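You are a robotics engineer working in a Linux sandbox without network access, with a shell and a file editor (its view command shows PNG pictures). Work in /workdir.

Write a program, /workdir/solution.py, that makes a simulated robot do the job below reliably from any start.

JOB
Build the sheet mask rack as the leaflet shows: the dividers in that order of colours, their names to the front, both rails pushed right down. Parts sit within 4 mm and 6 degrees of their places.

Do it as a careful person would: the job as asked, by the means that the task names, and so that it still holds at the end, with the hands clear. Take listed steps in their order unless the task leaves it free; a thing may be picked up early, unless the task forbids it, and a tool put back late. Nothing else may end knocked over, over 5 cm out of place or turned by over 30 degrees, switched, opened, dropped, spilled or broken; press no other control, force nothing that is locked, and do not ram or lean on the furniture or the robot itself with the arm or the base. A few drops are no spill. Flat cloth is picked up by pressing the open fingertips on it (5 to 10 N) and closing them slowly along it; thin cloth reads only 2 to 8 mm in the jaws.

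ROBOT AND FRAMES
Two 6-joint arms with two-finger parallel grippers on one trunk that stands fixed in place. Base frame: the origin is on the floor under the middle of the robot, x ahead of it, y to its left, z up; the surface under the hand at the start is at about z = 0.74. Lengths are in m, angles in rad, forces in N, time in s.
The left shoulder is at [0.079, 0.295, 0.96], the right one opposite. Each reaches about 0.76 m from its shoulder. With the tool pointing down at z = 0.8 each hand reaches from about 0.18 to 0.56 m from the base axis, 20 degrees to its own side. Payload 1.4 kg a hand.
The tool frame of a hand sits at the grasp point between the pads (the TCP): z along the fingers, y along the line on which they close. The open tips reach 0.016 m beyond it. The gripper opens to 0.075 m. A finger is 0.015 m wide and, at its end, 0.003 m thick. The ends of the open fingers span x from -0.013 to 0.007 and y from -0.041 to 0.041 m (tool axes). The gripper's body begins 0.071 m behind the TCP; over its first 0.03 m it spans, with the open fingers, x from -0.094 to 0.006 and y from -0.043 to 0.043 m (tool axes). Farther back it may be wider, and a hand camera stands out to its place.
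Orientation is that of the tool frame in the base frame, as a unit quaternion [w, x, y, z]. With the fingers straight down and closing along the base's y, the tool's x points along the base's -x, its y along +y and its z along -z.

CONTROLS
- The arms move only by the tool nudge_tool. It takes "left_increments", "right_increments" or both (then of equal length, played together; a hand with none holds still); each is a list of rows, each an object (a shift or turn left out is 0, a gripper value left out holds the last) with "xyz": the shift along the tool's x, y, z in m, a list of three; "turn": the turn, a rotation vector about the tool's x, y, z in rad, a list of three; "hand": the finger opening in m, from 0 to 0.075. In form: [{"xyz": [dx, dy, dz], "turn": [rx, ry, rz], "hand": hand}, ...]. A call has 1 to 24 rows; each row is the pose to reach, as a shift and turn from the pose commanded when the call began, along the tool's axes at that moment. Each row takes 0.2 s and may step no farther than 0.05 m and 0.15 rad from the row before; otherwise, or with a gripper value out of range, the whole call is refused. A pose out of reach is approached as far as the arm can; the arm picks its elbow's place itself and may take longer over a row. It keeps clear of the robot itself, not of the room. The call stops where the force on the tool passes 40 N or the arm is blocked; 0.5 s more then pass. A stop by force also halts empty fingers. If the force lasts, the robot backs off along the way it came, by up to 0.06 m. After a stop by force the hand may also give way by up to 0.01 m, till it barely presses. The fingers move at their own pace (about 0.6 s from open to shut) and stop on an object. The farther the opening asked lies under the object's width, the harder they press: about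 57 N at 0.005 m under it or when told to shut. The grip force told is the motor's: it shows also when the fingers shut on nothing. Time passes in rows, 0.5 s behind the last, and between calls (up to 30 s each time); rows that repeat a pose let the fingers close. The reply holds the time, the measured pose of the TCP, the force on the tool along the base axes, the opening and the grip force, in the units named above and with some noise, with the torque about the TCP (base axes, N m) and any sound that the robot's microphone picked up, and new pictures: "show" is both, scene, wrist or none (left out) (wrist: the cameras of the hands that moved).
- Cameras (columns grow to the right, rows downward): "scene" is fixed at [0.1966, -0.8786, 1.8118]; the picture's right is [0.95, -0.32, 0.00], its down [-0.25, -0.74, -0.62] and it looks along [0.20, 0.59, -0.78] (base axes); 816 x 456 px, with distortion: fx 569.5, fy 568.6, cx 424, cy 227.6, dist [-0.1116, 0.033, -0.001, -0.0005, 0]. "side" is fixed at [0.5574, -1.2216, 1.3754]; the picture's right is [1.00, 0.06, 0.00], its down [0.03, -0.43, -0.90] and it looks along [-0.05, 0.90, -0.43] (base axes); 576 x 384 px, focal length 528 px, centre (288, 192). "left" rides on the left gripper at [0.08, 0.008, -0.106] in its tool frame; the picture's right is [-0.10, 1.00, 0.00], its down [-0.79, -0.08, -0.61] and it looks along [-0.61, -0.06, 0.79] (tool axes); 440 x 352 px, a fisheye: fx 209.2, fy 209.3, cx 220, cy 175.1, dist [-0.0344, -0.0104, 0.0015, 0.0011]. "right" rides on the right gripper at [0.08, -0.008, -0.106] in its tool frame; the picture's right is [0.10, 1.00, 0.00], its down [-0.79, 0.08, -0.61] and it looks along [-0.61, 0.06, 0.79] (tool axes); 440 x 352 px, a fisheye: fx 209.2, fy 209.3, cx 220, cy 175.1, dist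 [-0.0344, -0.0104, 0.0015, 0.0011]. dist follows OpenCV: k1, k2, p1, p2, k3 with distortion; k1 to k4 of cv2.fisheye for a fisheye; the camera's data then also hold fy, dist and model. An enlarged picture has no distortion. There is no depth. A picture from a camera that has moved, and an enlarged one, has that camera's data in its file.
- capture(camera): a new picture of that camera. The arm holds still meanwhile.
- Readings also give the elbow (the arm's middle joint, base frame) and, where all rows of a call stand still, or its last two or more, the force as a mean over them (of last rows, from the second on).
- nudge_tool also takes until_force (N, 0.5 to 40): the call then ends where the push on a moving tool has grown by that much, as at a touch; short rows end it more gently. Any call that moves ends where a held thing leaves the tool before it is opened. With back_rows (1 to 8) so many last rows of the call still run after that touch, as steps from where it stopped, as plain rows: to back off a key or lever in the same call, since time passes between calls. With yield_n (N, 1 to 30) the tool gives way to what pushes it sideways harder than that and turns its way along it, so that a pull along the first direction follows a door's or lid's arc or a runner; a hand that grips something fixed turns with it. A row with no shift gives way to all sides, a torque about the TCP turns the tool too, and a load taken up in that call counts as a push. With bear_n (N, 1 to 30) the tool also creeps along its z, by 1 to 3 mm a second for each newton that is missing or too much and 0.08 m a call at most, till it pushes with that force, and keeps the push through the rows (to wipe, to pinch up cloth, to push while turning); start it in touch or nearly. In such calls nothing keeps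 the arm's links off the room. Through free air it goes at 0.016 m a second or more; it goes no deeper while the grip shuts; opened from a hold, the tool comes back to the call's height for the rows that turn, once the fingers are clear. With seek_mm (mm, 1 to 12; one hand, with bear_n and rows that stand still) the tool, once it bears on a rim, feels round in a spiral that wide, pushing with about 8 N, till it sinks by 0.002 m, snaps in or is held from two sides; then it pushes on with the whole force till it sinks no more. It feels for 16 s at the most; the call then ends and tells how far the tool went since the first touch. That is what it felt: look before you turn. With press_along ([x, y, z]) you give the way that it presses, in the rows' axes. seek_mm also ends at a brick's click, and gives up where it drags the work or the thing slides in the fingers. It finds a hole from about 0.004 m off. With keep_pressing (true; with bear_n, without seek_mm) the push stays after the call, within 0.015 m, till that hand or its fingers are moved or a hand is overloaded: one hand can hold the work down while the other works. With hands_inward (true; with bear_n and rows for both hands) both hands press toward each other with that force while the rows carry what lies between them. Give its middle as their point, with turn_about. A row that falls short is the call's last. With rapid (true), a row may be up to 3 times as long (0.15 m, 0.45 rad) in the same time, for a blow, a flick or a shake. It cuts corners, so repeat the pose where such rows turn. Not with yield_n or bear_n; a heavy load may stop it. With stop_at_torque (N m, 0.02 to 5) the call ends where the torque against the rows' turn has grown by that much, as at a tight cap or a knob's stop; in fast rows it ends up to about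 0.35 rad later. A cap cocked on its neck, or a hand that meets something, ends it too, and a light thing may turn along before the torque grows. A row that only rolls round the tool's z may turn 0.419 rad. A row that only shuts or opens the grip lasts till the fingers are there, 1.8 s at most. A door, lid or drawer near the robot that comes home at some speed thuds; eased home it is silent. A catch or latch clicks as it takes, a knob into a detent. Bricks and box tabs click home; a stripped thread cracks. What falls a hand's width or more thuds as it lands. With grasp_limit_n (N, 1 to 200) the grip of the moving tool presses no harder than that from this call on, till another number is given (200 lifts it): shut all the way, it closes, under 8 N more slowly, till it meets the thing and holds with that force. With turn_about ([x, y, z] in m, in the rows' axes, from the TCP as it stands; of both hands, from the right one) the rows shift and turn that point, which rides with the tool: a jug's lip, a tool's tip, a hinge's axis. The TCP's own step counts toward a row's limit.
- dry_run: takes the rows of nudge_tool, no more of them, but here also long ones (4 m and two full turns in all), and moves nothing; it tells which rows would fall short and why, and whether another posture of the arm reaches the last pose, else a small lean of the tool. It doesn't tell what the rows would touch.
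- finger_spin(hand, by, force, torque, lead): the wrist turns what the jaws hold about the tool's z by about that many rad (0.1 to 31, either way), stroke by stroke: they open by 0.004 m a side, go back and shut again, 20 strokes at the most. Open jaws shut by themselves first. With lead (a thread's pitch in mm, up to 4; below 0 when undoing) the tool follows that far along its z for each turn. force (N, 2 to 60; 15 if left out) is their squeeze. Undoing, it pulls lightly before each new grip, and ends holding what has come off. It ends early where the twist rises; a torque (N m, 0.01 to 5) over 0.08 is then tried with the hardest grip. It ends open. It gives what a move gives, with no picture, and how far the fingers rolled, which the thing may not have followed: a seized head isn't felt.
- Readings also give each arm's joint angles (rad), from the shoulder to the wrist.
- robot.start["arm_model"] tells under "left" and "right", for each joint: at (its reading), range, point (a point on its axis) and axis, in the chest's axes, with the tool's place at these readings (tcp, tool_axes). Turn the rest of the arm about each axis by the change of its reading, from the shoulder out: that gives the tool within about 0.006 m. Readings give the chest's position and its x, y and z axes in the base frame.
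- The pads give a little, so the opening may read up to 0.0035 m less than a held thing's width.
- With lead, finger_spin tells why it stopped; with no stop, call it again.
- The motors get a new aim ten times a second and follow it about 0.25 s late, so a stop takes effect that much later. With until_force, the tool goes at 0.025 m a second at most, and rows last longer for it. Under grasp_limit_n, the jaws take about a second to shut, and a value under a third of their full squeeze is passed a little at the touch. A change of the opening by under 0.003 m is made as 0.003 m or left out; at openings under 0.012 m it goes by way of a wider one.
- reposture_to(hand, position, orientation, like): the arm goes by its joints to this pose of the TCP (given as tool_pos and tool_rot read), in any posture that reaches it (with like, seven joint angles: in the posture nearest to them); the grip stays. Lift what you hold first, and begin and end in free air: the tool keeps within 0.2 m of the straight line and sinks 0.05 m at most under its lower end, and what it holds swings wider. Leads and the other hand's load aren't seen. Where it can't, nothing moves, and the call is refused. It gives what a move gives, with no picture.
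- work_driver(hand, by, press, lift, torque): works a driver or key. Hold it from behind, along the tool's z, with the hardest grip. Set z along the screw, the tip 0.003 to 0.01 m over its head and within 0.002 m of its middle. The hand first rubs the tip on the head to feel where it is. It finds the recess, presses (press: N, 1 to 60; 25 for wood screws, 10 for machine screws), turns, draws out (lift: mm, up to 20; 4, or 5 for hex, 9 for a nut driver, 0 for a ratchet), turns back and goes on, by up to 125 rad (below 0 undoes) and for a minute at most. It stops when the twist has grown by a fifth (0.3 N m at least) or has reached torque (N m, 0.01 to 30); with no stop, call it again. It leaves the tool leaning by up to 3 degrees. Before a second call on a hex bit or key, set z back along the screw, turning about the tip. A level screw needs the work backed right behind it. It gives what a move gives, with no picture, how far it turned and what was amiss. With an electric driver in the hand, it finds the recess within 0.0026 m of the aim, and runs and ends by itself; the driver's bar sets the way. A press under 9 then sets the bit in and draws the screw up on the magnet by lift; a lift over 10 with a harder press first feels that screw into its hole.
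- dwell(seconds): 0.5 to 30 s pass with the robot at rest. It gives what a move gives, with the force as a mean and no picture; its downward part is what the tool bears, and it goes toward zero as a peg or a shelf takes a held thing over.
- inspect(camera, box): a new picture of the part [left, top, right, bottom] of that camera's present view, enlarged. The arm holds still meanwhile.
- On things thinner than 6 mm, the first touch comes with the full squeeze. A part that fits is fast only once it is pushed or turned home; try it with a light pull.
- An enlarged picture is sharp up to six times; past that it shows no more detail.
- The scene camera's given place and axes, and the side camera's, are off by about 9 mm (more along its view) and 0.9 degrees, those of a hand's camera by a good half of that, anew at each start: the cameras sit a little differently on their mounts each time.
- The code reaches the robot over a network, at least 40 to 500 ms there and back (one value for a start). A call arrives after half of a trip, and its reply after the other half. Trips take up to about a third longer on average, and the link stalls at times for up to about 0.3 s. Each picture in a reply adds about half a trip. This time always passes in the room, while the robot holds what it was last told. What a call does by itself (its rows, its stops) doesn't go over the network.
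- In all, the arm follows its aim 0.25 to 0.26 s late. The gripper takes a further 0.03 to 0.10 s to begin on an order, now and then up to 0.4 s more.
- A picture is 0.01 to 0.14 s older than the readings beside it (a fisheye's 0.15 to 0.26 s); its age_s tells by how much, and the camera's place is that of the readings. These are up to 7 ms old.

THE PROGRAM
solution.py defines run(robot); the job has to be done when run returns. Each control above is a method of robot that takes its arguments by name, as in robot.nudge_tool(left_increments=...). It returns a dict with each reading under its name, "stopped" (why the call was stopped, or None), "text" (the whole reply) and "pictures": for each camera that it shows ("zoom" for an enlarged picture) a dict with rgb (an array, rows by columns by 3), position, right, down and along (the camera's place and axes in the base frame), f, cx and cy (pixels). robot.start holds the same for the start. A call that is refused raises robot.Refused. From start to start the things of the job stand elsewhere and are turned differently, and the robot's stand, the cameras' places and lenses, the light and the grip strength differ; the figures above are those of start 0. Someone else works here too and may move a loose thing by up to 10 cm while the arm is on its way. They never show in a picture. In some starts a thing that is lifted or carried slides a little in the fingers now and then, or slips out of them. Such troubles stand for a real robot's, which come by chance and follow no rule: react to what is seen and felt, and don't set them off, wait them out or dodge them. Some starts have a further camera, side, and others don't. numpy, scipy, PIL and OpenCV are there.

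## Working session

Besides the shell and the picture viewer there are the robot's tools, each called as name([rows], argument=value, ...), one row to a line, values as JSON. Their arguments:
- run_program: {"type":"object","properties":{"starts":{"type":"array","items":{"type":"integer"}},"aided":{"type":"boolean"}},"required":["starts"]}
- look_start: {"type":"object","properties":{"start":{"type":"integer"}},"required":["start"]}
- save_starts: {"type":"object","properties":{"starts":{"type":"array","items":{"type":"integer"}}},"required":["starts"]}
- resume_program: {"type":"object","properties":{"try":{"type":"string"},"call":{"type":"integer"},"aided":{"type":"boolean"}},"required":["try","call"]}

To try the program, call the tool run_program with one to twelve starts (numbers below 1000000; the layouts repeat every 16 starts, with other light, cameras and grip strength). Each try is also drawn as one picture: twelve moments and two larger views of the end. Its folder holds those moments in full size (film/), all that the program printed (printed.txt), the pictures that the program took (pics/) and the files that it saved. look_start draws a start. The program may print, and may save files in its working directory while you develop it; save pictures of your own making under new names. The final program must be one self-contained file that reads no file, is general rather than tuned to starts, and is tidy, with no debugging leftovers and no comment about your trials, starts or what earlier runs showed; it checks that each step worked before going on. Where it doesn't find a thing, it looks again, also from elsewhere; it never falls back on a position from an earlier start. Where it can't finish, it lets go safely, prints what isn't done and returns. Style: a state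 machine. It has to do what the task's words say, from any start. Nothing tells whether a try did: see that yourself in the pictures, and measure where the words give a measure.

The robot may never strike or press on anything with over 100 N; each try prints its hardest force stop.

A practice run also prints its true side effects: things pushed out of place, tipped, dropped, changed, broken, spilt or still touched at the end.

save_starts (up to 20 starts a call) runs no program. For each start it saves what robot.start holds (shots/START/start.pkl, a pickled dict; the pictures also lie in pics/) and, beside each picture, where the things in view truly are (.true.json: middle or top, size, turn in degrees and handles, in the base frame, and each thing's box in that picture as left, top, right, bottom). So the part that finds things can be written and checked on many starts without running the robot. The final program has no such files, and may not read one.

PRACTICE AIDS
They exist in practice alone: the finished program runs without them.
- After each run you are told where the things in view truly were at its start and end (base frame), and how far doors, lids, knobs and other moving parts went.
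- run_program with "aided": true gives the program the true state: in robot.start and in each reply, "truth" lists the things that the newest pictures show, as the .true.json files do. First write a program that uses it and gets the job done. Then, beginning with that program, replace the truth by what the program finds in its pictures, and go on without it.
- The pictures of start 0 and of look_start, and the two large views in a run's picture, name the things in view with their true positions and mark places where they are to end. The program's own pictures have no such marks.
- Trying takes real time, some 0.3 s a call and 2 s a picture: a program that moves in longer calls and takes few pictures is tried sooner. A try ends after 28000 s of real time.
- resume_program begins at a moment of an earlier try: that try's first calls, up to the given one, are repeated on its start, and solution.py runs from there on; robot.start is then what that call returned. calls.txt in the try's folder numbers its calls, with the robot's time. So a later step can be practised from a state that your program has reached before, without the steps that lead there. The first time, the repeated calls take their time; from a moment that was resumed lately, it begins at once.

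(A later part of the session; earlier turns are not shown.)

```bash
cd /workdir; cat src/f_planner.py
```

```text
# ---------------------------------------------------------------------------------- planning

PLATFORM = ([-300, -600, 0], [150, 600, 925])
FAR = 50 * MM
HAND_CORNERS = np.array([(0, 0, 50), (100, 0, -120), (-96, 0, -64)]) * MM


def clearance(cell, arm, poses, opening=None, loaded=True, ignore=(), table=True):
    """For each pose of the hand, the gap between the arm with its load and all else, up to FAR."""
    poses, gaps = np.array(poses), []
    width = arm.width if opening is None else opening
    movers = [(arm.hand.shape, np.eye(4))] + [(f.shape, frame(EY * f.shape.side * width / 2)) for f in arm.fingers]
    if arm.load and loaded:
        movers.append((arm.load.shape, arm.load.local))
    others = [body for body in cell.bodies() if not body.rides_on(arm.hand) and body not in ignore]
    cloud = np.vstack([transform(body.rest_pose, body.shape.surface) for body in others])
    solids = [body for body in others if not isinstance(body.shape, Board)]
    other = cell.other(arm)
    rods = [] if other.hand in ignore else [(a[0], b[0], radius) for a, b, radius in other.rods(other.pose[None])]

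    def room(points):
        """The distance from points to the table, the robot's platform and the other arm."""
        fixed = [points[..., 2] - TABLE, box_distance(points, *PLATFORM)] if table else []
        return np.minimum.reduce(fixed + [rod_distance(points, *rod) for rod in rods])

    for shape, local in movers:
        placed = poses @ local
        inner = transform(invert(placed), cloud)
        near = ((inner > shape.low - FAR) & (inner < shape.high + FAR)).all(-1)
        distances = np.full(near.shape, FAR)
        distances[near] = shape.distance(inner[near])
        points = transform(placed, shape.surface[::3] if isinstance(shape, Board) else shape.surface)
        gaps += [distances.min(1), room(points).min(1)]
        for body in solids:
            inner = transform(invert(body.pose), points)
            near = ((inner > body.shape.low - FAR) & (inner < body.shape.high + FAR)).all(-1)
            distances = np.full(near.shape, FAR)
            distances[near] = body.shape.distance(inner[near])
            gaps.append(distances.min(1))
    for a, b, radius in arm.rods(poses):
        gaps.append(rod_distance(cloud[::2], a[:, None], b[:, None], radius).min(1))
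        gaps.append(room(np.linspace(a, b, 4)).min(0) - radius)
    return np.minimum.reduce(gaps)


def swing(arm, a, b, spacing=18 * MM):
    """The poses from a to b when all joints turn evenly."""
    (start, end), _ = arm.solve([a, b])
    probe = transform(arm.kinematics.forward(np.linspace(start, end, 9))[0], HAND_CORNERS)
    length = np.linalg.norm(np.diff(probe, axis=0), axis=2).max(1).sum()
    return np.concatenate([arm.poses_at(np.linspace(start, end, int(length / spacing) + 2))[1:-1], [b]])


def detours(cell, arm, pose, count):
    """A few free poses round about this one, well spread."""
    inward = unit(np.r_[arm.kinematics.column - pose[:2, 3], 0])
    ways = [EZ, inward, unit(np.cross(pose[:3, 1], EZ))]
    shifts = lattice([0, 0.04, 0.08, 0.13, 0.19], [0, 0.05, 0.11], [-0.17, -0.08, 0, 0.08, 0.17]) @ ways
    shifts = np.vstack([shifts[1:], -0.05 * pose[:3, 2], -0.1 * pose[:3, 2]])
    poses = np.array([shifted(pose, shift) for shift in shifts])
    poses = poses[arm.solve(poses)[1] > 8 * MM]
    if not len(poses):
        return []
    places = poses[:, :3, 3] - pose[:3, 3]
    merits = clearance(cell, arm, poses) - 0.15 * np.linalg.norm(places * [1, 1, 0.4], axis=1)
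    chosen = []
    for _ in range(min(count, len(poses))):
        chosen.append(merits.argmax())
        merits -= 0.06 * np.exp(-(np.linalg.norm(places - places[chosen[-1]], axis=1) / 0.06) ** 2)
    return list(poses[chosen])


def stand_off(cell, arm, grasp):
    """A pose near the grasp that is safe even before the hand has had a look."""
    poses = [grasp @ frame(EZ * -back * MM) for back in (60, 80, 100)] + detours(cell, arm, grasp @ BACK_OFF, 3)
    gaps, reach = clearance(cell, arm, poses), arm.solve(poses)[1]
    return poses[np.argmax(np.minimum(gaps, 10 * MM + 4 * arm.doubt_at(grasp)[0]) - (reach < 8 * MM))]


def route(cell, arm, goal):
    """A way to the goal that keeps well clear of everything, by a lazy search over detours."""
    least_gap = min(2 * MM, clearance(cell, arm, [arm.pose, goal]).min() - 0.5 * MM)
    least_reach = min(2 * MM, arm.solve([arm.pose])[1][0] - 1 * MM)

    def price(poses):
        gaps = clearance(cell, arm, poses)
        if (gaps < least_gap).any() or (arm.solve(poses)[1] < least_reach).any():
            return np.inf
        return len(poses) + 3 + (30 * (1 - gaps / FAR) ** 3).sum()

    direct = swing(arm, arm.pose, goal)
    if price(direct) < 2 * len(direct) + 3:
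        return direct
    nodes = [arm.pose, goal]
    for pose, count in ((arm.pose, 6), (goal, 6), (direct[len(direct) // 2], 4)):
        nodes += detours(cell, arm, pose, count)
    corners = transform(np.array(nodes), HAND_CORNERS)
    steps = np.linalg.norm(corners[:, None] - corners, axis=3).max(2) / (18 * MM) + 3
    costs, ways = steps * (1 - np.eye(len(nodes))), {}
    while True:
        total, before = dijkstra(costs, indices=0, return_predecessors=True)
        if total[1] == np.inf:
            return None
        legs = [(before[1], 1)]
        while legs[0][0]:
            legs.insert(0, (before[legs[0][0]], legs[0][0]))
        if all(leg in ways for leg in legs):
            return np.concatenate([ways[leg] for leg in legs])
        for a, b in legs:
            if (a, b) not in ways:
                ways[a, b] = swing(arm, nodes[a], nodes[b])
                costs[a, b] = price(ways[a, b])


def overview(arm, place):
    """The pose within reach from which the camera best looks down on this place of the table."""
    shifts = lattice(np.arange(-0.2, 0.11, 0.02), np.arange(-0.3, 0.31, 0.03), [-0.02, 0])
    poses = np.array([tool_pose(np.r_[place[0] - 0.025, place[1], 0.98] + shift, np.pi, 0) for shift in shifts])
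    able = (arm.solve(poses)[1] > 10 * MM) & (poses[:, 0, 3] > 0.26)
    return poses[np.argmin(np.linalg.norm(shifts * [1, 0.5, 2], axis=1) + ~able)]


def vantage(cell, arm, points, normal):
    """Poses from which the arm's camera sees the points on a face at a slant, the best first."""
    middle, mount = points.mean(0), invert(arm.camera.local)
    bearing = np.arctan2(normal[1], normal[0])
    poses, merits = [], []
    for turn, rise, distance, roll in lattice(range(-75, 76, 15), (28, 40, 52, 64), (0.25, 0.3, 0.36, 0.45), range(0, 360, 30)):
        eye = frame(middle, EZ * (bearing + turn * DEG)) @ frame(turn=-EY * rise * DEG) @ frame(EX * distance)
        poses.append(eye @ from_axes([0, 0, 0], EY, -EZ, -EX) @ frame(turn=EZ * roll * DEG) @ frame(turn=-EX * 22 * DEG) @ mount)
        merits.append(-((abs(turn) - 20) / 45) ** 2 - ((rise - 36) / 25) ** 2 - 4 * distance)
    poses, merits = np.array(poses), np.array(merits)
    joints, reach = arm.solve(poses)
    merits -= 0.15 * np.abs(joints - arm.solve([arm.pose])[0]).max(1)
    order = best_few(np.where(reach > 20 * MM, merits, -np.inf), 400)
    if not len(order):
        return []
    merits[order] -= 6 * np.maximum(1 - clearance(cell, arm, poses[order]) / (40 * MM), 0)
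    order = order[best_few(merits[order], 30)]
    others = [body for body in cell.bodies() if not body.rides_on(arm.hand)]
    for i in order:
        eye = (poses[i] @ arm.camera.local)[:3, 3]
        merits[i] -= 4 * np.mean(np.any([body.blocks(eye, points, 0.0) for body in others], axis=0))
    order = order[clearance(cell, arm, poses[order]) > 15 * MM]
    return list(poses[order[np.argsort(-merits[order])]])


def fingertip_poses(places):
    """Poses of the hand with its tips at each (x, y, z), for a heading and a lean in degrees."""
    return np.array([tool_pose(place[:3] * MM, *place[3:] * DEG) @ frame([-1 * MM, 0, -16 * MM]) for place in places])


@cache
def grips_for(part):
    """Places of the hand in the part's frame, and how good a hold each gives."""
    if part.is_rail:
        places = lattice([0], GROOVES[1:] + 14, [14.5], [-90, 90], [-40, -20, 0, 20])
        return fingertip_poses(places), -0.5 * (places[:, 1] / 70) ** 2 - 0.3 * ((places[:, 4] - 20) / 40) ** 2
    places = lattice(range(-45, 46, 15), np.arange(46, 125, 10), range(-75, 31, 15), [-90, 90])
    poses = np.array([tool_pose([0, y * MM, z * MM], heading * DEG, lean * DEG) for y, z, lean, heading in places])
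    slide = np.arange(0, 60) * MM
    pad = transform(poses, [0, 0, 8 * MM])[:, None]
    hold = np.minimum(*((part.shape.face_distance(pad + slide[:, None] * way) < -3 * MM).cumprod(1).sum(1)
                        for way in (EZ, -poses[:, None, :3, 2])))
    palm = transform(invert(poses), part.shape.surface)
    free = PalmShape().distance(palm).min(1) > 10 * MM
    merits = np.minimum(hold, 42) / 25 - (places[:, 0] / 70) ** 2 - 0.5 * ((places[:, 2] + 25) / 50) ** 2
    keep = free & (hold >= 18)
    return poses[keep], merits[keep]


BACK_OFF, NEARLY = frame(EZ * -45 * MM), frame(EZ * -12 * MM)
ENOUGH_REACH = 12 * MM
HANDS_APART = 25 * MM
HANDOVER_COST, REGRIP_COST = 2, 5


def reach_at(arm, poses):
    """The reach that is left at each grasp, just above it, and backed off from it."""
    return np.minimum.reduce([arm.solve(p)[1] for p in (poses, shifted(poses, EZ * 30 * MM), poses @ BACK_OFF)])


def rate(cell, arm, part, poses, opening, leeway=0.0):
    """How well the hand can take or leave the part at each pose; minus infinity where it can't."""
    reach = reach_at(arm, poses)
    merits = np.full(len(poses), -np.inf)
    able = reach > ENOUGH_REACH - 2.5 * leeway
    if able.any():
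        other = cell.other(arm)
        ignore = [part, other.hand, *other.fingers]
        gap = np.minimum(*(clearance(cell, arm, poses[able] @ step, opening, False, ignore) for step in (np.eye(4), BACK_OFF)))
        merits[able] = np.where(gap > 1 * MM - leeway, 0, -np.inf) - 1.5 * (1 - np.minimum(gap / (9 * MM), 1)) ** 2 \
            - 1.5 * (1 - np.minimum(reach[able] / (50 * MM), 1)) ** 2
    return merits


def best_few(merits, count):
    order = np.argsort(-merits)[:count]
    return order[merits[order] > -np.inf]


def hand_gaps(grips, others):
    """The gap between two hands on one part, for each pair of their grips."""
    shapes = [(PalmShape(), np.eye(4))] + [(FingerShape(s), frame(EY * s * 8 * MM)) for s in (-1, 1)]
    cloud = np.vstack([transform(local, shape.surface) for shape, local in shapes])

    def one_way(a, b):
        points = transform(invert(a)[:, None] @ b[None], cloud)
        return np.minimum.reduce([shape.distance(points - local[:3, 3]).min(-1) for shape, local in shapes[:2]])

    return np.minimum(one_way(grips, others), one_way(others, grips).T)


MEETING_PLACES = lattice([0.33, 0.40, 0.47], [-0.08, 0, 0.08], [0.93, 0.99], [-20, 0, 20], [-40, -20, 0], range(-45, 46, 15))
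MEETING_POSES = np.array([frame(place[:3], EZ * place[3] * DEG) @ frame(turn=EY * place[4] * DEG)
                          @ frame(turn=EX * place[5] * DEG) for place in MEETING_PLACES])


def meeting(cell, part, giver, grip, take):
    """A pose of the part in which both hands can hold it with these grips, if there is one."""
    taker = cell.other(giver)
    reach = np.minimum(reach_at(giver, MEETING_POSES @ grip), reach_at(taker, MEETING_POSES @ take))
    merits = np.minimum(reach, 60 * MM) / (15 * MM) - np.abs(MEETING_PLACES[:, 3:]).sum(1) / 60
    for pose in MEETING_POSES[best_few(np.where(reach > 18 * MM, merits, -np.inf), 12)]:
        gaps = []
        for arm, own, other in ((taker, take, grip), (giver, grip, take)):
            with cell.other(arm).hand.imagined_at(pose @ other):
                gaps.append(clearance(cell, arm, [pose @ own, pose @ own @ BACK_OFF], part.wide, False, [part]))
        if np.min(gaps) > HANDS_APART:
            return pose
    return None


def choose_handover(cell, part, giver, grip, taking):
    """The other hand's grip and the part's pose for a handover, given that hand's merits for its grips."""
    takes = grips_for(part)[0][best_few(taking, 150)]
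    for take in takes[hand_gaps(grip[None], takes)[0] > HANDS_APART][:25] if len(takes) else ():
        place = meeting(cell, part, giver, grip, take)
        if place is not None:
            return take, place
    return None


def choose_grasp(cell, part, picking, setting, staging):
    """The best hand and grip for a pick, given how each hand rates each grip for each step.

    The same hand sets the part, or hands it over, or stands it in the front groove to grip it anew.
    """
    grips, options = grips_for(part)[0], []
    regrip = max(merits.max() for merits in setting.values()) - REGRIP_COST
    for arm in picking:
        direct, taking = picking[arm] + setting[arm], setting[cell.other(arm)]
        for merits in (direct, picking[arm] + staging[arm] + regrip):
            options += [(merits[i], arm, i, False) for i in best_few(merits, 1)]
        if picking[arm].max() + taking.max() - HANDOVER_COST > direct.max():
            picks, takes = best_few(picking[arm], 120), best_few(taking, 100)
            after = np.where(hand_gaps(grips[picks], grips[takes]) > HANDS_APART + 10 * MM, taking[takes], -np.inf).max(1)
            options += [(picking[arm][i] + merit - HANDOVER_COST, arm, i, True) for i, merit in zip(picks, after)]
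    for i in best_few(np.array([option[0] for option in options]), 150):
        _, arm, pick, handed_over = options[i]
        if not handed_over or choose_handover(cell, part, arm, grips[pick], setting[cell.other(arm)]):
            return arm, grips[pick]
    return None
```

```bash
cd /workdir; cat src/g_job.py
```

```text
# ----------------------------------------------------------------------------------- the job

WIDE_OPEN = 75 * MM
LEEWAY = 3 * MM
RAIL_TILT = 8
SEATED = 2.5 * MM
PULLS = np.array([0, 12, 24, 35, 55, 75, 100]) * MM
MOST_OUT_OF_PLACE = 43 * MM
MOST_STEPS = 90


class Job:
    """The state machine: each state is a method that returns the next state."""

    def __init__(self, robot):
        self.robot, self.cell = robot, Cell(robot)
        self.part = self.arm = self.grasp = self.handover = self.berth = self.way = self.origin = None
        self.pulls, self.tries, self.steps = {}, 0, Counter()

    def run(self):
        state = self.survey
        while state:
            self.steps[self.part] += 1
            if self.steps[self.part] > MOST_STEPS:
                state = self.give_up
            try:
                state = state()
            except (Setback, self.robot.Refused) as setback:
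                print(f"{state.__name__}: {setback}")
                self.steps[self.part] += 5
                state = self.recover

    # Moves and looks that several states share.

    def travel(self, arm, *goals):
        """Goes to the first of the goals to which there is a free way."""
        other = self.cell.other(arm)
        for attempt, goal in enumerate(goals[:3] * 2):
            if attempt == len(goals[:3]) and not other.load:
                self.park(other)
            poses = route(self.cell, arm, goal)
            if poses is not None:
                return self.move(arm, *poses)
        raise Setback(f"the {arm.side} arm has no free way")

    @staticmethod
    def check(arm, stopped=None):
        if arm.load and not arm.feels(arm.load):
            raise Setback(f"the {arm.load.name} has slipped out")
        if stopped:
            raise Setback(f"the {arm.side} arm was stopped: {stopped}")

    def move(self, arm, *poses, **options):
        self.check(arm, arm.move(*poses, **options))

    def park(self, arm):
        poses = route(self.cell, arm, tool_pose([0.31, arm.sign * 0.36, 0.98], np.pi, 0))
        if poses is not None:
            self.move(arm, *poses)

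    def make_room(self, arm, poses):
        """Sends the other arm away if it stands near these poses."""
        other = self.cell.other(arm)
        ignore = [body for body in self.cell.bodies() if not body.rides_on(other.hand)]
        if clearance(self.cell, arm, poses, ignore=ignore, table=False).min() < 0.9 * FAR:
            self.park(other)

    def find(self, arm, stand, pinned=False):
        for shift in ((0, 0), (0, 0), (-0.07, 0.05), (0.07, -0.05), (0, 0.12), (0, -0.12), (0, 0)):
            goal = overview(arm, stand.pose[:2, 3] + shift)
            self.make_room(arm, [goal])
            self.travel(arm, goal)
            if not arm.calibrated:
                self.cell.calibrate(arm)
            if self.cell.locate(arm, stand, pinned):
                return
        raise Setback(f"the {stand.name} is not to be seen")

    def look(self, arms, stand, unrest=1.0):
        focus = [stand] + [self.part] * (self.part is not None and self.part.parent in (stand, *(arm.hand for arm in arms)))
        focus = np.vstack([transform(body.pose, body.shape.surface) for body in focus])
        views = self.cell.look(arms, stand, focus, unrest) or self.cell.look(arms, stand, focus, 3 * unrest)
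        if views is None:
            raise Setback(f"the {stand.name} is not where it was")
        return views

    def look_at_rack(self):
        return self.look([self.cell.other(self.arm), self.arm], self.cell.base)

    def sight_load(self, holder):
        if not self.cell.look_at_load(holder):
            raise Setback(f"the {self.part.name} is not seen in the hand")

    def reach_for(self, arm, stand, goal, opening):
        """Takes the fingers to the pose that goal() gives, with looks at the stand on the way."""
        self.make_room(arm, [goal()])
        arm.grip(opening)
        self.travel(arm, stand_off(self.cell, arm, goal()))
        self.look([arm], stand)
        self.travel(arm, goal() @ BACK_OFF)
        self.look([arm], stand)
        self.move(arm, goal() @ BACK_OFF, goal() @ NEARLY, pace=12 * MM, rest=3)
        self.look([arm], stand)
        self.check(arm, arm.home_in(goal() @ NEARLY, spread(0.8, 0.8)))
        self.move(arm, goal(), pace=6 * MM, rest=3)

    def slide(self, stand, distance):
        """Hooks a finger into a stand's front and slides it that far to the back (or to the front)."""
        cell = self.cell
        opening, tilt = (0, 25 * DEG) if distance > 0 else (26 * MM, 0)
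        tip = frame(stand.shape.HOOKS[int(distance > 0)], -EY * tilt) @ frame(-EX * (opening / 2 + 1.7 * MM))
        hooks = tip @ fingertip_poses(lattice([0], [0], [0], [-90, 90], [-30, -15, 0, 15, 30]))
        ends = frame(EX * (distance + np.sign(distance) * 20 * MM))
        merits = {arm: rate(cell, arm, stand, stand.pose @ hooks, opening) + rate(cell, arm, stand, stand.pose @ ends @ hooks, opening, 30 * MM)
                  - np.abs(hooks[:, 1, 2]) for arm in cell.arms.values()}
        arm = max(merits, key=lambda arm: merits[arm].max())
        if merits[arm].max() == -np.inf:
            raise Setback(f"neither hand can slide the {stand.name}")
        hook = hooks[merits[arm].argmax()]
        self.reach_for(arm, stand, lambda: stand.pose @ hook, opening)
        start, play = stand.pose, np.sign(distance) * (0.5 if stand is cell.base else 5) * MM
        lag = 0.0
        for _ in range(3):
            goal = start @ frame(EX * (distance + play)) @ hook
            self.move(arm, goal, pace=4 * MM)
            behind = transform(invert(start), goal[:3, 3])[0] - transform(invert(start), arm.pose[:3, 3])[0]
            lag += behind
            if abs(behind) < 3 * MM:
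                break
        stand.local = start @ frame(EX * (distance - behind))
        self.move(arm, shifted(arm.pose, -lag * start[:3, 0]), pace=8 * MM)
        self.move(arm, stand.pose @ hook @ BACK_OFF, pace=10 * MM)
        try:
            self.look([arm], stand, unrest=2)
        finally:
            stand.drawn += transform(invert(stand.pose), start[:3, 3])[0]

    def berths(self):
        """Where on the base the part at hand may go: its seat, and for a plate the free front groove."""
        front = self.cell.plates[-1].seat
        return [self.part.seat] + [front] * (not self.part.is_rail and self.part.parent is not self.cell.base)

    def releases(self, berth):
        """The poses in which the part at hand can be let go there."""
        base, part = self.cell.base.pose, self.part
        if part.is_rail:
            return [base @ part.lowered([0, 0, 5], RAIL_TILT, turn) for turn in (0, np.pi)]
        return [base @ berth]

    def rate_setting(self, arm, grips, berth, leeway=0.0):
        part = self.part
        leeway += 2 * MM * part.is_rail
        return np.array([rate(self.cell, arm, part, pose @ grips, part.narrow, leeway) for pose in self.releases(berth)])

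    def way_in(self):
        """The poses of the part from just above its seat to home, and the point that leads.

        A plate dips one corner into the groove, slides it to the groove's end and then levels out.
        A rail, tilted to keep the fingers off the plates, combs them upright and slips into their notches.
        """
        base, part = self.cell.base.pose, self.part
        if part.is_rail:
            shifts = (0, 3, 22), (0, 3, 16), (2, 3, 15), (-2, 3, 14), (0, 2, 7), (0, -2, 6), (0, -0.5, 2)
            return [base @ part.lowered(shift, RAIL_TILT, self.way * np.pi) for shift in shifts], np.eye(4)
        corner = frame(EY * self.way * part.shape.high[1])
        return [base @ self.berth @ corner @ frame([0, self.way * y * MM, z * MM], -EX * self.way * tilt * DEG) @ invert(corner)
                for y, z, tilt in ((-2.5, 19, 3), (-2.5, 9.5, 3), (2, 9, 3), (1, 6, 0.5), (0, -4, 0))], corner

    # The states.

    def survey(self):
        """Each free hand finds the base and its own tray, and what stands in them."""
        cell = self.cell
        for count, arm in enumerate(arm for arm in cell.arms.values() if not arm.load):
            arm.grip(WIDE_OPEN)
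            self.find(arm, cell.base, pinned=count > 0)
            self.find(arm, cell.trays[arm.side])
            cell.take_stock(arm, cell.trays[arm.side])
            self.park(arm)
        return self.carry if self.arm and self.arm.load else self.next_part

    def next_part(self):
        waiting = [part for part in self.cell.parts if not part.placed]
        if not waiting:
            return self.final_check
        self.part = waiting[0]
        return self.plan if self.part.known else self.search

    def search(self):
        """Looks for a missing part in the trays and on the base, from several sides."""
        cell = self.cell
        for rank in (0, 8, 20):
            for arm, stand in [*((arm, cell.trays[arm.side]) for arm in cell.arms.values()), (cell.arms["right"], cell.base)]:
                self.park(cell.other(arm))
                poses = vantage(cell, arm, transform(stand.pose, lattice(stand.shape.SLOTS, [-60, 60], [90]) * [1, MM, MM]), -stand.pose[:3, 0])
                if poses[rank:]:
                    self.travel(arm, *poses[rank:])
                    self.look([arm], stand)
                    cell.take_stock(arm, stand)
                if self.part.known:
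                    return self.plan
        raise Setback(f"the {self.part.name} is not to be seen")

    def plan(self):
        """Chooses the hand and the grip for the pick, and what has to be drawn nearer first."""
        cell, part = self.cell, self.part
        stands, (grips, holds) = (part.parent, cell.base), grips_for(part)

        def nearer(stand, pull):
            return stand.imagined_at(stand.local @ frame(-EX * pull))

        @cache
        def picking(arm, pull):
            with nearer(part.parent, pull):
                return holds + rate(cell, arm, part, part.rest_pose @ grips, part.wide)

        @cache
        def setting(arm, pull):
            with nearer(cell.base, pull):
                return [holds + self.rate_setting(arm, grips, berth).max(0) for berth in self.berths()]

        def trouble(pulls):
            return sum(20 * MM + pull + 0.1 * (stand.drawn + pull + 5 * MM > MOST_OUT_OF_PLACE)
                       for stand, pull in zip(stands, pulls) if pull)

        for pulls in sorted(itertools.product(PULLS, PULLS), key=trouble):
            if part.parent is cell.base and pulls[0] != pulls[1]:
                continue
            choice = choose_grasp(cell, part, {arm: picking(arm, pulls[0]) for arm in cell.arms.values()},
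                                  *({arm: setting(arm, pulls[1])[i] for arm in cell.arms.values()} for i in (0, -1)))
            if choice:
                self.arm, self.grasp = choice
                self.pulls = {stand: pull + 5 * MM for stand, pull in zip(stands, pulls) if pull}
                return self.draw_nearer if self.pulls else self.pick
        raise Setback(f"neither hand can bring the {part.name} to its place")

    def draw_nearer(self):
        for stand, pull in self.pulls.items():
            self.slide(stand, -pull)
        return self.plan

    def pick(self):
        arm, part = self.arm, self.part
        self.reach_for(arm, part.parent, lambda: part.rest_pose @ self.grasp, part.wide)
        self.origin = part.parent, invert(part.parent.pose) @ part.rest_pose
        part.local = self.origin[1]
        if not arm.take(part):
            part.known = False
            raise Setback(f"the fingers missed the {part.name}")
        self.move(arm, shifted(arm.pose, EZ * 30 * MM), pace=8 * MM)
        return self.carry

    def carry(self):
        """Decides how the part gets to its seat: straight, by the other hand or by the front groove."""
        cell, part, arm = self.cell, self.part, self.arm
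        grip, (grips, holds) = invert(part.local), grips_for(part)
        for self.berth in self.berths():
            if self.rate_setting(arm, grip[None], self.berth, LEEWAY).max() > -np.inf:
                return self.approach
            taking = holds + self.rate_setting(cell.other(arm), grips, self.berth, LEEWAY / 2).max(0)
            self.handover = choose_handover(cell, part, arm, grip, taking)
            if self.handover:
                return self.hand_over
        raise Setback(f"the {part.name} is held so that it cannot be set")

    def hand_over(self):
        cell, part, giver = self.cell, self.part, self.arm
        taker, (take, place) = cell.other(giver), self.handover
        self.make_room(giver, [place @ invert(part.local)])
        self.travel(giver, place @ invert(part.local))
        taker.grip(part.wide)
        face = transform(part.pose, part.shape.face)
        self.travel(taker, *vantage(cell, taker, face, -np.sign(part.pose[0, 0]) * part.pose[:3, 0]))
        self.sight_load(giver)
        self.travel(taker, part.pose @ take @ BACK_OFF)
        self.sight_load(giver)
        self.move(taker, part.pose @ take @ BACK_OFF, part.pose @ take, pace=12 * MM)
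        self.sight_load(giver)
        self.check(taker, taker.home_in(part.pose @ take, spread(1, 1)))
        if not taker.take(part):
            raise Setback(f"the fingers missed the {part.name}")
        giver.load, self.arm = None, taker
        giver.grip(part.wide)
        self.move(giver, giver.pose @ BACK_OFF, pace=12 * MM)
        return self.carry

    def approach(self):
        """Brings the part near its seat and the other hand's camera to where it sees both."""
        cell, part, arm = self.cell, self.part, self.arm
        watcher, grip = cell.other(arm), invert(part.local)
        turn = int(self.rate_setting(arm, grip[None], self.berth, LEEWAY).argmax())
        self.way = turn if part.is_rail else 1 if transform(grip, EZ * -30 * MM)[1] > 0 else -1
        goal = self.releases(self.berth)[turn] @ grip
        near = shifted(goal, cell.base.pose[:3, :3] @ part.waiting)
        self.make_room(arm, [goal, near])
        self.travel(arm, near)
        side = cell.base.pose[:3, :3] @ [-1, np.sign(part.seat[1, 3]), 0]
        with arm.hand.imagined_at(shifted(goal, EZ * 18 * MM)):
            poses = vantage(cell, watcher, transform(part.pose, part.shape.face), side)
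        self.travel(watcher, *poses)
        self.tries = 0
        return self.align

    def align(self):
        part, arm = self.part, self.arm
        for _ in range(6):
            if support(self.look_at_rack()[:1], self.cell.bodies(), [part])[1] < 0.55:
                raise Setback(f"the {part.name} is not seen in the hand")
            (hover, *_), lead = self.way_in()
            if (np.abs(difference(hover @ lead, part.pose @ lead)) < spread([0.8, 1.3, 2], [1, 1.2, 0.6])).all():
                break
            self.check(arm, arm.home_in(hover @ invert(part.local), spread(0.7, 0.5)))
        return self.insert

    def insert(self):
        part, arm = self.part, self.arm
        arm.move(*(self.way_in()[0][1:] @ invert(part.local)), pace=2.5 * MM, until_force=10)
        self.check(arm)
        self.look_at_rack()
        ends = transform(part.pose, lattice([0], [part.shape.low[1], part.shape.high[1]], [0]))
        if ends[:, 2].max() - self.releases(self.berth)[0][2, 3] < (2 if part.is_rail else 5) * MM:
            return self.release
        self.move(arm, shifted(arm.pose, EZ * 8 * MM), self.way_in()[0][0] @ invert(part.local), pace=4 * MM)
        self.tries += 1
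        if self.tries > 3:
            raise Setback(f"the {part.name} does not go in")
        return self.align

    def release(self):
        part, arm = self.part, self.arm
        part.attach(self.cell.base)
        arm.load, self.tries = None, 0
        arm.grip(part.narrow)
        self.move(arm, arm.pose @ BACK_OFF, pace=10 * MM)
        return self.press if part.is_rail else self.verify

    def press(self):
        """Pushes a rail right down with the closed fingertips."""
        cell, part, arm = self.cell, self.part, self.arm
        grips, holds = grips_for(part)
        spots = part.lowered([0, 1, 9], 5) @ grips
        spot = spots[np.argmax(holds + rate(cell, arm, part, cell.base.pose @ spots, 0, 2 * LEEWAY))]
        arm.grip(0)
        self.travel(arm, cell.base.pose @ spot @ BACK_OFF)
        self.move(arm, cell.base.pose @ spot @ NEARLY, pace=12 * MM, rest=3)
        self.look_at_rack()
        goal = cell.base.pose @ spot
        self.check(arm, arm.home_in(shifted(goal, EZ * 10 * MM), spread(1, 1)))
        arm.move(shifted(goal, -EZ * (8 + 10 * self.tries) * MM), pace=2.5 * MM, until_force=10 + 10 * self.tries)
        self.move(arm, shifted(goal, EZ * 12 * MM), goal @ BACK_OFF, pace=10 * MM)
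        return self.verify

    def verify(self):
        """Checks that the part has gone home. One that has not is pressed harder or set anew."""
        part = self.part
        self.arm.grip(part.wide)
        gap = self.cell.gap_under(self.look_at_rack(), part, self.berth)
        part.placed, part.known = gap < SEATED and np.allclose(self.berth, part.seat), gap < np.inf
        self.tries += 1
        if gap < SEATED:
            return self.next_part
        if part.is_rail and gap < 10 * MM and self.tries < 3:
            return self.press
        raise Setback(f"the {part.name} has not gone home")

    def recover(self):
        """Draws both hands back and surveys the table anew."""
        for arm in self.cell.arms.values():
            if arm.load and not arm.feels(arm.load):
                arm.load.known, arm.load = False, None
            if not arm.load and self.part:
                arm.grip(max(arm.width, self.part.wide))
            if clearance(self.cell, arm, [arm.pose])[0] < 25 * MM:
                arm.move(shifted(arm.pose, EZ * 35 * MM) if arm.load else arm.pose @ BACK_OFF, pace=8 * MM)
        for arm in self.cell.arms.values():
            self.park(arm)
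        return self.survey

    def final_check(self):
        """Puts back what was drawn far, then looks the rack over from both sides."""
        cell = self.cell
        self.part = None
        for stand in cell.stands:
            if stand.drawn > MOST_OUT_OF_PLACE:
                self.slide(stand, stand.drawn - MOST_OUT_OF_PLACE / 2)
        for arm in cell.arms.values():
            self.park(arm)
        return None

    def give_up(self):
        print("Not done:", ", ".join(part.name for part in self.cell.parts if not part.placed))
        return None


def run(robot):
    Job(robot).run()
```

```bash
cd /workdir; cat dev/wrap.py; cat rp.py; cat dry.py; cat drysum.sh; cat tr.py; cat forces.py; ls runs
```

```text
# ======== development only ========
import pickle as _pk, time as _time, traceback as _tb, copy as _copy
np.set_printoptions(precision=2, suppress=True, linewidth=220)


def _objects(job):
    c = job.cell
    named = {"job": job, "cell": c, "base": c.base}
    for b in [*c.trays.values(), *c.parts]:
        named[b.name] = b
    for a in c.arms.values():
        named.update({a.side + " arm": a, a.hand.name: a.hand, a.camera.name: a.camera,
                      a.side + " f0": a.fingers[0], a.side + " f1": a.fingers[1]})
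    return named


def _snapshot(job):
    named = _objects(job); ids = {id(o): n for n, o in named.items()}
    def enc(v):
        if id(v) in ids: return ("@ref", ids[id(v)])
        if isinstance(v, Counter): return ("@counter", [(enc(k), x) for k, x in v.items()])
        if isinstance(v, list): return [enc(x) for x in v]
        if isinstance(v, set): return ("@set", [enc(x) for x in v])
        if isinstance(v, dict): return ("@dict", [(enc(k), enc(x)) for k, x in v.items()])
        if isinstance(v, tuple) and v and id(v[0]) in ids: return ("@tuple", [enc(x) for x in v])
        if isinstance(v, View) or callable(v): return None
        return _copy.deepcopy(v)
    skip = {"robot", "shape", "kinematics", "lens", "seat", "wide", "narrow", "depth", "waiting", "Refused"}
    return {n: {k: enc(v) for k, v in vars(o).items() if k not in skip and not callable(v)} for n, o in named.items()}


def _restore(job, snap):
    named = _objects(job)
    def dec(v):
        if isinstance(v, tuple) and len(v) == 2 and isinstance(v[0], str):
            if v[0] == "@ref": return named[v[1]]
            if v[0] == "@counter": return Counter({dec(k): x for k, x in v[1]})
            if v[0] == "@tuple": return tuple(dec(x) for x in v[1])
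            if v[0] == "@set": return {dec(x) for x in v[1]}
            if v[0] == "@dict": return {dec(k): dec(x) for k, x in v[1]}
        if isinstance(v, list): return [dec(x) for x in v]
        return _copy.deepcopy(v)
    for n, d in snap.items():
        for k, v in d.items():
            if not callable(getattr(named[n], k, None)): setattr(named[n], k, dec(v))


def _strip(reply):
    r = dict(reply)
    if r.get("pictures"):
        r["pictures"] = {k: {a: b for a, b in p.items() if a != "rgb"} for k, p in r["pictures"].items()}
    return r


class _Recorder:
    def __init__(s, robot):
        s.real, s.start, s.Refused = robot, robot.start, robot.Refused
        s.log = {"start": _strip(robot.start), "calls": {}, "snaps": []}
        s.n, s.truth, s.t = 0, {}, 0
        s.note(robot.start)

    def note(s, r):
        t = r.get("truth")
        if t:
            s.truth = t
        s.t = r.get("t", s.t)

    def __getattr__(s, name):
        def call(**kw):
            r = getattr(s.real, name)(**kw)
            s.n += 1
            s.log["calls"][s.n] = (name, kw, _strip(r))
            s.note(r)
            far = [k for k in r if "out of reach" in k or "clear of" in k]
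            if r["stopped"] or far or r.get("heard"):
                print("   call", s.n, "STOP" if r["stopped"] else "", (r["stopped"] or "")[:80], far and (far, r[far[0]]) or "", r.get("heard", ""))
            return r
        return call


def _draw(view, bodies, targets, s=2, gain=1.3):
    im = cv2.resize(np.clip(view.rgb[:, :, ::-1] * gain, 0, 255).astype(np.uint8), None, fx=s, fy=s, interpolation=cv2.INTER_CUBIC)
    for t in targets:
        tr = Traces(view, t, bodies)
        if not len(tr.weight): continue
        o, st = tr.search(8); ok = agreement(o, st, np.zeros(len(o)), 1.0).max(1) / 0.25
        for p, k, g in zip(tr.pixels, tr.kind, ok):
            c = (0, 255, 0) if g > .6 else (0, 255, 255) if g > .3 else (0, 0, 255)
            if k == SEAM: c = (255, 255, 0) if g > .5 else (255, 0, 255)
            cv2.circle(im, tuple(np.round(((p + .5) * s - .5) * 16).astype(int)), 12, c, -1, cv2.LINE_AA, 4)
    return im


def _desc(g):
    return 'y%+.0f z%.0f h%+d l%+.0f' % (g[1, 3] * 1e3, g[2, 3] * 1e3, np.sign(g[1, 0]), np.degrees(np.arcsin(-g[2, 0])))


def _instrument(job, rec):
    """Snapshots and one line of print for every state and look."""
    cell = job.cell
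    def wrap_state(name):
        inner = getattr(job, name)
        def state(*a, **k):
            rec.log["snaps"].append((rec.n, name, (), _snapshot(job)))
            if name == "next_part" and _STOP_AFTER and job.part and job.part.name.startswith(_STOP_AFTER):
                return None
            held = job.part and isinstance(getattr(job.part.parent, "shape", None), PalmShape)
            print("%3d t%.0f cpu%.0f %s %s %s %s" % (rec.n, rec.t, _time.process_time(), name.upper(), job.part.name if job.part else "", job.arm.side if job.arm else "",
                  _desc(invert(job.part.local)) if held else _desc(job.grasp) if name == "pick" else
                  {s.name: round(d / MM) for s, d in job.pulls.items()} if name == "draw_nearer" else ""), flush=True)
            return inner(*a, **k)
        state.__name__ = name
        setattr(job, name, state)
    for name in _STATES:
        if hasattr(job, name): wrap_state(name)
    def wrap_look(name):
        inner = getattr(cell, name)
        def look(*a, **k):
            names = {id(o): n for n, o in _objects(job).items()}
            enc = lambda v: [enc(x) for x in v] if isinstance(v, list) else ("@ref", names[id(v)]) if id(v) in names else v
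            rec.log["snaps"].append((rec.n, "cell." + name, ([enc(x) for x in a], k), _snapshot(job)))
            before = {b: b.pose for b in [cell.base, *cell.trays.values(), *(x.hand for x in cell.arms.values())]}
            loads = {x.load: x.load.local for x in cell.arms.values() if x.load}
            views, view = [], cell.view
            def spy(*b, **c):
                views.append(view(*b, **c)); return views[-1]
            cell.view = spy
            try: result = inner(*a, **k)
            finally: del cell.view
            msg = "      %d %s %s" % (rec.n, name, "ok" if result else "-" if name == "take_stock" else "FAIL")
            for b, p in before.items():
                d = difference(p, b.pose)
                if np.abs(d).max() > 1e-6: msg += " %s %.1f/%.1f" % (b.name.replace("left ", "L").replace("right ", "R"), np.linalg.norm(d[:3]) / MM, np.linalg.norm(d[3:]) / DEG)
            for b, p in loads.items():
                d = difference(p, b.local); msg += " load %.1f/%.1f" % (np.linalg.norm(d[:3]) / MM, np.linalg.norm(d[3:]) / DEG)
            if name != "calibrate":
                targets = [b for b in cell.bodies() if not isinstance(b.shape, GRIPPER)]
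                for v in views[-2 if name == "look" else -1:]:
                    stand = [x for x in a if isinstance(x, Body)]
                    if stand: msg += " [%s %.0f %.2f]" % (v.camera.name[0], *support([v], cell.bodies(), stand + cell.riders(stand[0])))
                    for b in loads: msg += " (%.0f %.2f)" % support([v], cell.bodies(), [b])
            if job.part and job.part.known and name == "look" and a[1] is cell.base:
                msg += " off " + str(difference(cell.base.pose @ job.part.seat, job.part.pose) / spread(1, 1))
            print(msg, flush=True)
            return result
        setattr(cell, name, look)
    for name in _LOOKS:
        if hasattr(cell, name): wrap_look(name)


_STATES = ("survey next_part plan pick carry hand_over approach align insert release press verify search draw_nearer recover "
           "give_up final_check put_back retrieve finish").split()
_LOOKS = "calibrate locate take_stock look look_at_load find_part".split()


def run(robot):
    rec = _Recorder(robot)
    if _RESUME:
        old = _pk.load(open(_RESUME[0] + "/log.pkl", "rb"))
        rec.start = old["start"]; rec.log["start"] = old["start"]; rec.n = _RESUME[1]
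        for k, p in rec.start["pictures"].items():
            if k in ("left", "right"): p["rgb"] = np.zeros((352, 440, 3), np.uint8)
    job = Job(rec)
    _instrument(job, rec)
    import sys as _sys
    out, _sys.stdout = _sys.stdout, open("trace.txt", "w")
    try:
        if _RESUME:
            n, name, _, snap = [s for s in old["snaps"] if s[0] == _RESUME[1] and not s[1].startswith("cell.")][0]
            _restore(job, snap)
            job.survey = getattr(job, _RESUME[2] if len(_RESUME) > 2 else name)
        job.run()
    except Exception:
        print(_tb.format_exc())
    finally:
        rec.log["snaps"].append((rec.n, "end", (), _snapshot(job)))
        _pk.dump(rec.log, open("log.pkl", "wb"))
        _sys.stdout.close(); _sys.stdout = out
        import re as _re
        lines = open("trace.txt").read().splitlines()
        for l in [l for l in lines if not _re.match(r"\s*\d+ (t\d|\w+ (ok|-))", l)][-14:]: print(l[:170])
"""offline replay of looks. python3 rp.py RUN call... -> v/a.png with overlays of the re-run looks that contain those calls"""
import glob,sys,time,pickle,os
_s=''.join(open(f).read() for f in sorted(glob.glob('/workdir/src/*.py')))+open('/workdir/dev/wrap.py').read()
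open('/workdir/_dev.py','w').write(_s+"\n_STOP_AFTER=''\n_RESUME=None\n")
import _dev
from _dev import *
from mont import mont
def rundir(r): return sorted(glob.glob(f'/workdir/runs/{r}*'))[0]
class Replay:
    class Refused(Exception): pass
    def __init__(s,run):
        s.dir=rundir(run);s.log=pickle.load(open(s.dir+'/log.pkl','rb'));s.start=s.log['start'];s.n=0
        for k in('left','right'): s.start['pictures'][k]['rgb']=np.zeros((352,440,3),np.uint8)
        s.job=Job(s);s.cell=s.job.cell
        keys=[(n,k) for n,(_,_,r) in sorted(s.log['calls'].items()) for k in sorted(r.get('pictures') or {})]
        files=sorted(glob.glob(s.dir+'/pics/*.png'),key=lambda f:(int(os.path.basename(f).split('_')[0]),f))
        s.files=dict(zip(keys,files[len(files)-len(keys):]))
    def reply(s,n):
        name,kw,r=s.log['calls'][n];r=dict(r)
        if r.get('pictures'):
            r['pictures']={k:dict(p,rgb=cv2.imread(s.files[n,k])[:,:,::-1].copy()) for k,p in r['pictures'].items()}
        return r
    def __getattr__(s,name):
        def call(**kw):
            s.n+=1;assert s.log['calls'][s.n][0]==name,(s.n,name,s.log['calls'][s.n][0]);return s.reply(s.n)
        return call
    def at(s,n,looks=None):
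        """the last snapshot taken before call n"""
        c=[x for x in s.log['snaps'] if x[0]<n and (looks is None or x[1].startswith('cell.')==looks)][-1]
        _dev._restore(s.job,c[3]);s.n=c[0];return c
    def relook(s,n):
        c=s.at(n,True);O=_dev._objects(s.job)
        dec=lambda v:[dec(x) for x in v] if isinstance(v,list) else O[v[1]] if isinstance(v,tuple) and v[0]=='@ref' else v
        a,k=c[2];views=[];view=s.cell.view
        def spy(*b,**c): views.append(view(*b,**c));return views[-1]
        s.cell.view=spy
        try: res=getattr(s.cell,c[1][5:])(*[dec(x) for x in a],**k)
        finally: del s.cell.view
        return c[1],res,views
    def overlay(self,v,**k):
        B=self.cell.bodies();return _dev._draw(v,B,[b for b in B if not isinstance(b.shape,PalmShape) and not (isinstance(b.shape,FingerShape) and b.parent is not v.camera.parent)],**k)
if __name__=='__main__':
    R=Replay(sys.argv[1]);ims=[]
    for n in map(int,sys.argv[2:]):
        name,res,views=R.relook(n);print(n,name,bool(res))
        ims+=[R.overlay(v) for v in views]
    mont(ims,'/workdir/v/a.png',2 if len(ims)<5 else 3,760 if len(ims)<5 else 600)
"""runs the job on a perfect, blind stand-in robot: tests the planning only. python3 dry.py starts..."""
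import glob,sys,time
_s=''.join(open(f).read() for f in sorted(glob.glob('/workdir/src/*.py')))+open('/workdir/dev/wrap.py').read()
open('/workdir/_dev.py','w').write(_s+"\n_STOP_AFTER=''\n_RESUME=None\n")
import _dev
from _dev import *
import kin
class Fake:
    class Refused(Exception): pass
    def __init__(s,n):
        s.start=kin.start(n);s.r={k:v for k,v in s.start.items() if k!='pictures'};s.r['stopped']=None;s.minimum=(1,'')
    def nudge_tool(s,**k):
        for side in('left','right'):
            rows=k.get(side+'_increments')
            if not rows: continue
            assert len(rows)<=24
            arm=s.job.cell.arms[side];P=arm.read;last=np.zeros(6)
            for r in rows:
                st=np.r_[r.get('xyz',[0,0,0]),r.get('turn',[0,0,0])]
                d=difference(moved(P,last),moved(P,st));assert np.linalg.norm(d[:3])<.05 and np.linalg.norm(d[3:])<.15,d
                last=st
                reach=arm.kinematics.inverse(moved(P,st)[None])[1][0]
                if reach<0: print('   !! out of reach',side,reach)
                if 'hand' in r: s.r[side+'_grip_width']=max(r['hand'],0 if s.job.part is None or s.empty() else 2*s.job.part.shape.high[0]-.0006)
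            P=moved(P,last);q=Rotation.from_matrix(P[:3,:3]).as_quat()
            s.r[side+'_tool_pos']=P[:3,3].tolist();s.r[side+'_tool_rot']=[q[3],*q[:3]]
            s.r['t']+=.2*len(rows)+.7
            if k.get('until_force') and arm.load:
                seat=s.job.releases(s.job.berth)[0][2,3];low=(P@arm.load.local)[2,3]
                if low<seat: s.r[side+'_tool_pos'][2]+=seat-low
        return dict(s.r)
    def empty(s): return False
def truth_into(c,n):
    T=kin.truth(n)
    def pl(t,z): return frame([*t['centre'][:2],z],EZ*np.radians(t['yaw']+90))
    P={'base':pl(T['grooved base'],TABLE)}
    for sd,k,x in (('left','olive divider',60),('right','aloe divider',15)):
        P[sd+' tray']=pl(T[k],TABLE)@frame(EX*-x*MM)
    def locate(arm,stand,pinned=False):
        if stand not in c.stands: stand.local=P[stand.name];c.stands.append(stand)
        return True
    def take_stock(arm,stand):
        r=c.rails[arm.side]
        if r.known: return
        r.parent=c.trays[arm.side];r.local=RAIL_IN_TRAY;r.known=True
        for p,(sd,x) in zip(c.plates,(('right',105),('left',60),('right',60),('left',15),('right',-30),('left',105),('right',15))):
            if sd==arm.side: p.parent=c.trays[sd];p.local=frame([x*MM,0,TrayShape.FLOOR]);p.known=True
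    c.locate=locate;c.take_stock=take_stock;c.calibrate=lambda a:True;c.look=lambda *a,**k:[1];c.look_at_load=lambda *a,**k:True
    def gu(v,p,b): p.local=b;return 0
    c.gap_under=gu;_dev.support=lambda *a:(100,1)
if __name__=='__main__':
    _dev._LOOKS=[]
    for n in map(int,sys.argv[1:]):
        print('=== start',n);f=Fake(n);rec=_dev._Recorder(f);job=f.job=Job(rec);truth_into(job.cell,n);_dev._instrument(job,rec)
        exec(open('/workdir/dry_extra.py').read())
        job.run()
#!/bin/bash
cd /workdir; python3 dry.py >/dev/null
a=("$@"); h=$(( (${#a[@]}+1)/2 ))
(OMP_NUM_THREADS=1 OPENBLAS_NUM_THREADS=1 python3 dry.py ${a[@]:0:$h} > /tmp/d1.txt 2>&1 & sleep 1; OMP_NUM_THREADS=1 OPENBLAS_NUM_THREADS=1 python3 dry.py ${a[@]:$h} > /tmp/d2.txt 2>&1; wait)
cat /tmp/d1.txt /tmp/d2.txt | grep -E "===|PICK|ALIGN|HAND_OVER|DRAW|FINAL|^[a-zA-Z_ ]+:|!!|Error" | awk '/===/{printf "\n%s ",$3;next} /PICK/{printf "| %s%s %s>",substr($5,1,3),substr($6,1,1),substr($7,1,1);next} /HAND_OVER/{printf "x";next} /ALIGN/{printf "%s ",substr($7,1,1);next} /DRAW/{$1=$2=$3=$4=$5=$6=$7="";printf "%s",$0;next} /FINAL/{printf " %s %s",$2,$3;next} {printf " ** %s",$0}' | tr -s ' '; echo
"""python3 tr.py RUN [name...] : prints when things truly moved (aided runs)"""
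import pickle,sys,glob,numpy as np
L=pickle.load(open(sorted(glob.glob(f'/workdir/runs/{sys.argv[1]}*'))[0]+'/log.pkl','rb'))
keys=sys.argv[2:] or ['tray','base'];last={}
for n,(name,kw,r) in sorted(L['calls'].items()):
    rails=0
    for x in r.get('truth') or []:
        nm=x['name']
        if not any(k in nm for k in keys): continue
        if 'rail' in nm: nm+=str(rails);rails+=1
        v=np.r_[np.array(x['centre'])*1e3,x['yaw'],x.get('tilt',0)]
        if nm not in last or np.abs(v-last[nm]).max()>2.5:
            print(n,name[:7],'t%.0f'%r['t'] if 't' in r else '',nm,v.round(0).astype(int).tolist());last[nm]=v
import pickle,sys,glob,numpy as np
L=pickle.load(open(sorted(glob.glob(f'runs/{sys.argv[1]}*'))[0]+'/log.pkl','rb'))
for n in range(int(sys.argv[2]),int(sys.argv[3])+1):
    if n not in L['calls']: continue
    name,kw,r=L['calls'][n]
    if name!='nudge_tool': continue
    s='left' if 'left_increments' in kw else 'right';rows=kw[s+'_increments']
    print(n,s[0],'t',r['t'],len(rows),'rows last',np.round(np.array(rows[-1].get('xyz',[0,0,0]))*1e3,1),np.round(np.degrees(rows[-1].get('turn',[0,0,0])),1),rows[-1].get('hand',''),{k:v for k,v in kw.items() if 'incre' not in k},'p',r[s+'_tool_pos'],'F',r[s+'_force'],'T',r[s+'_wrist_torque'],'w',r[s+'_grip_width'],'STOP' if r['stopped'] else '')
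002_start0
003_start0
004_start0
005_start0
006_start1
006_start10
006_start11
006_start2
006_start3
006_start4
006_start5
006_start9
007_start17
007_start22
007_start28
007_start35
007_start47
007_start56
008_start0
009_start0
010_start0
011_start0
012_start0
013_start0
013_start1
013_start5
014_start0
015_start0
016_start1
016_start12
016_start5
016_start6
```

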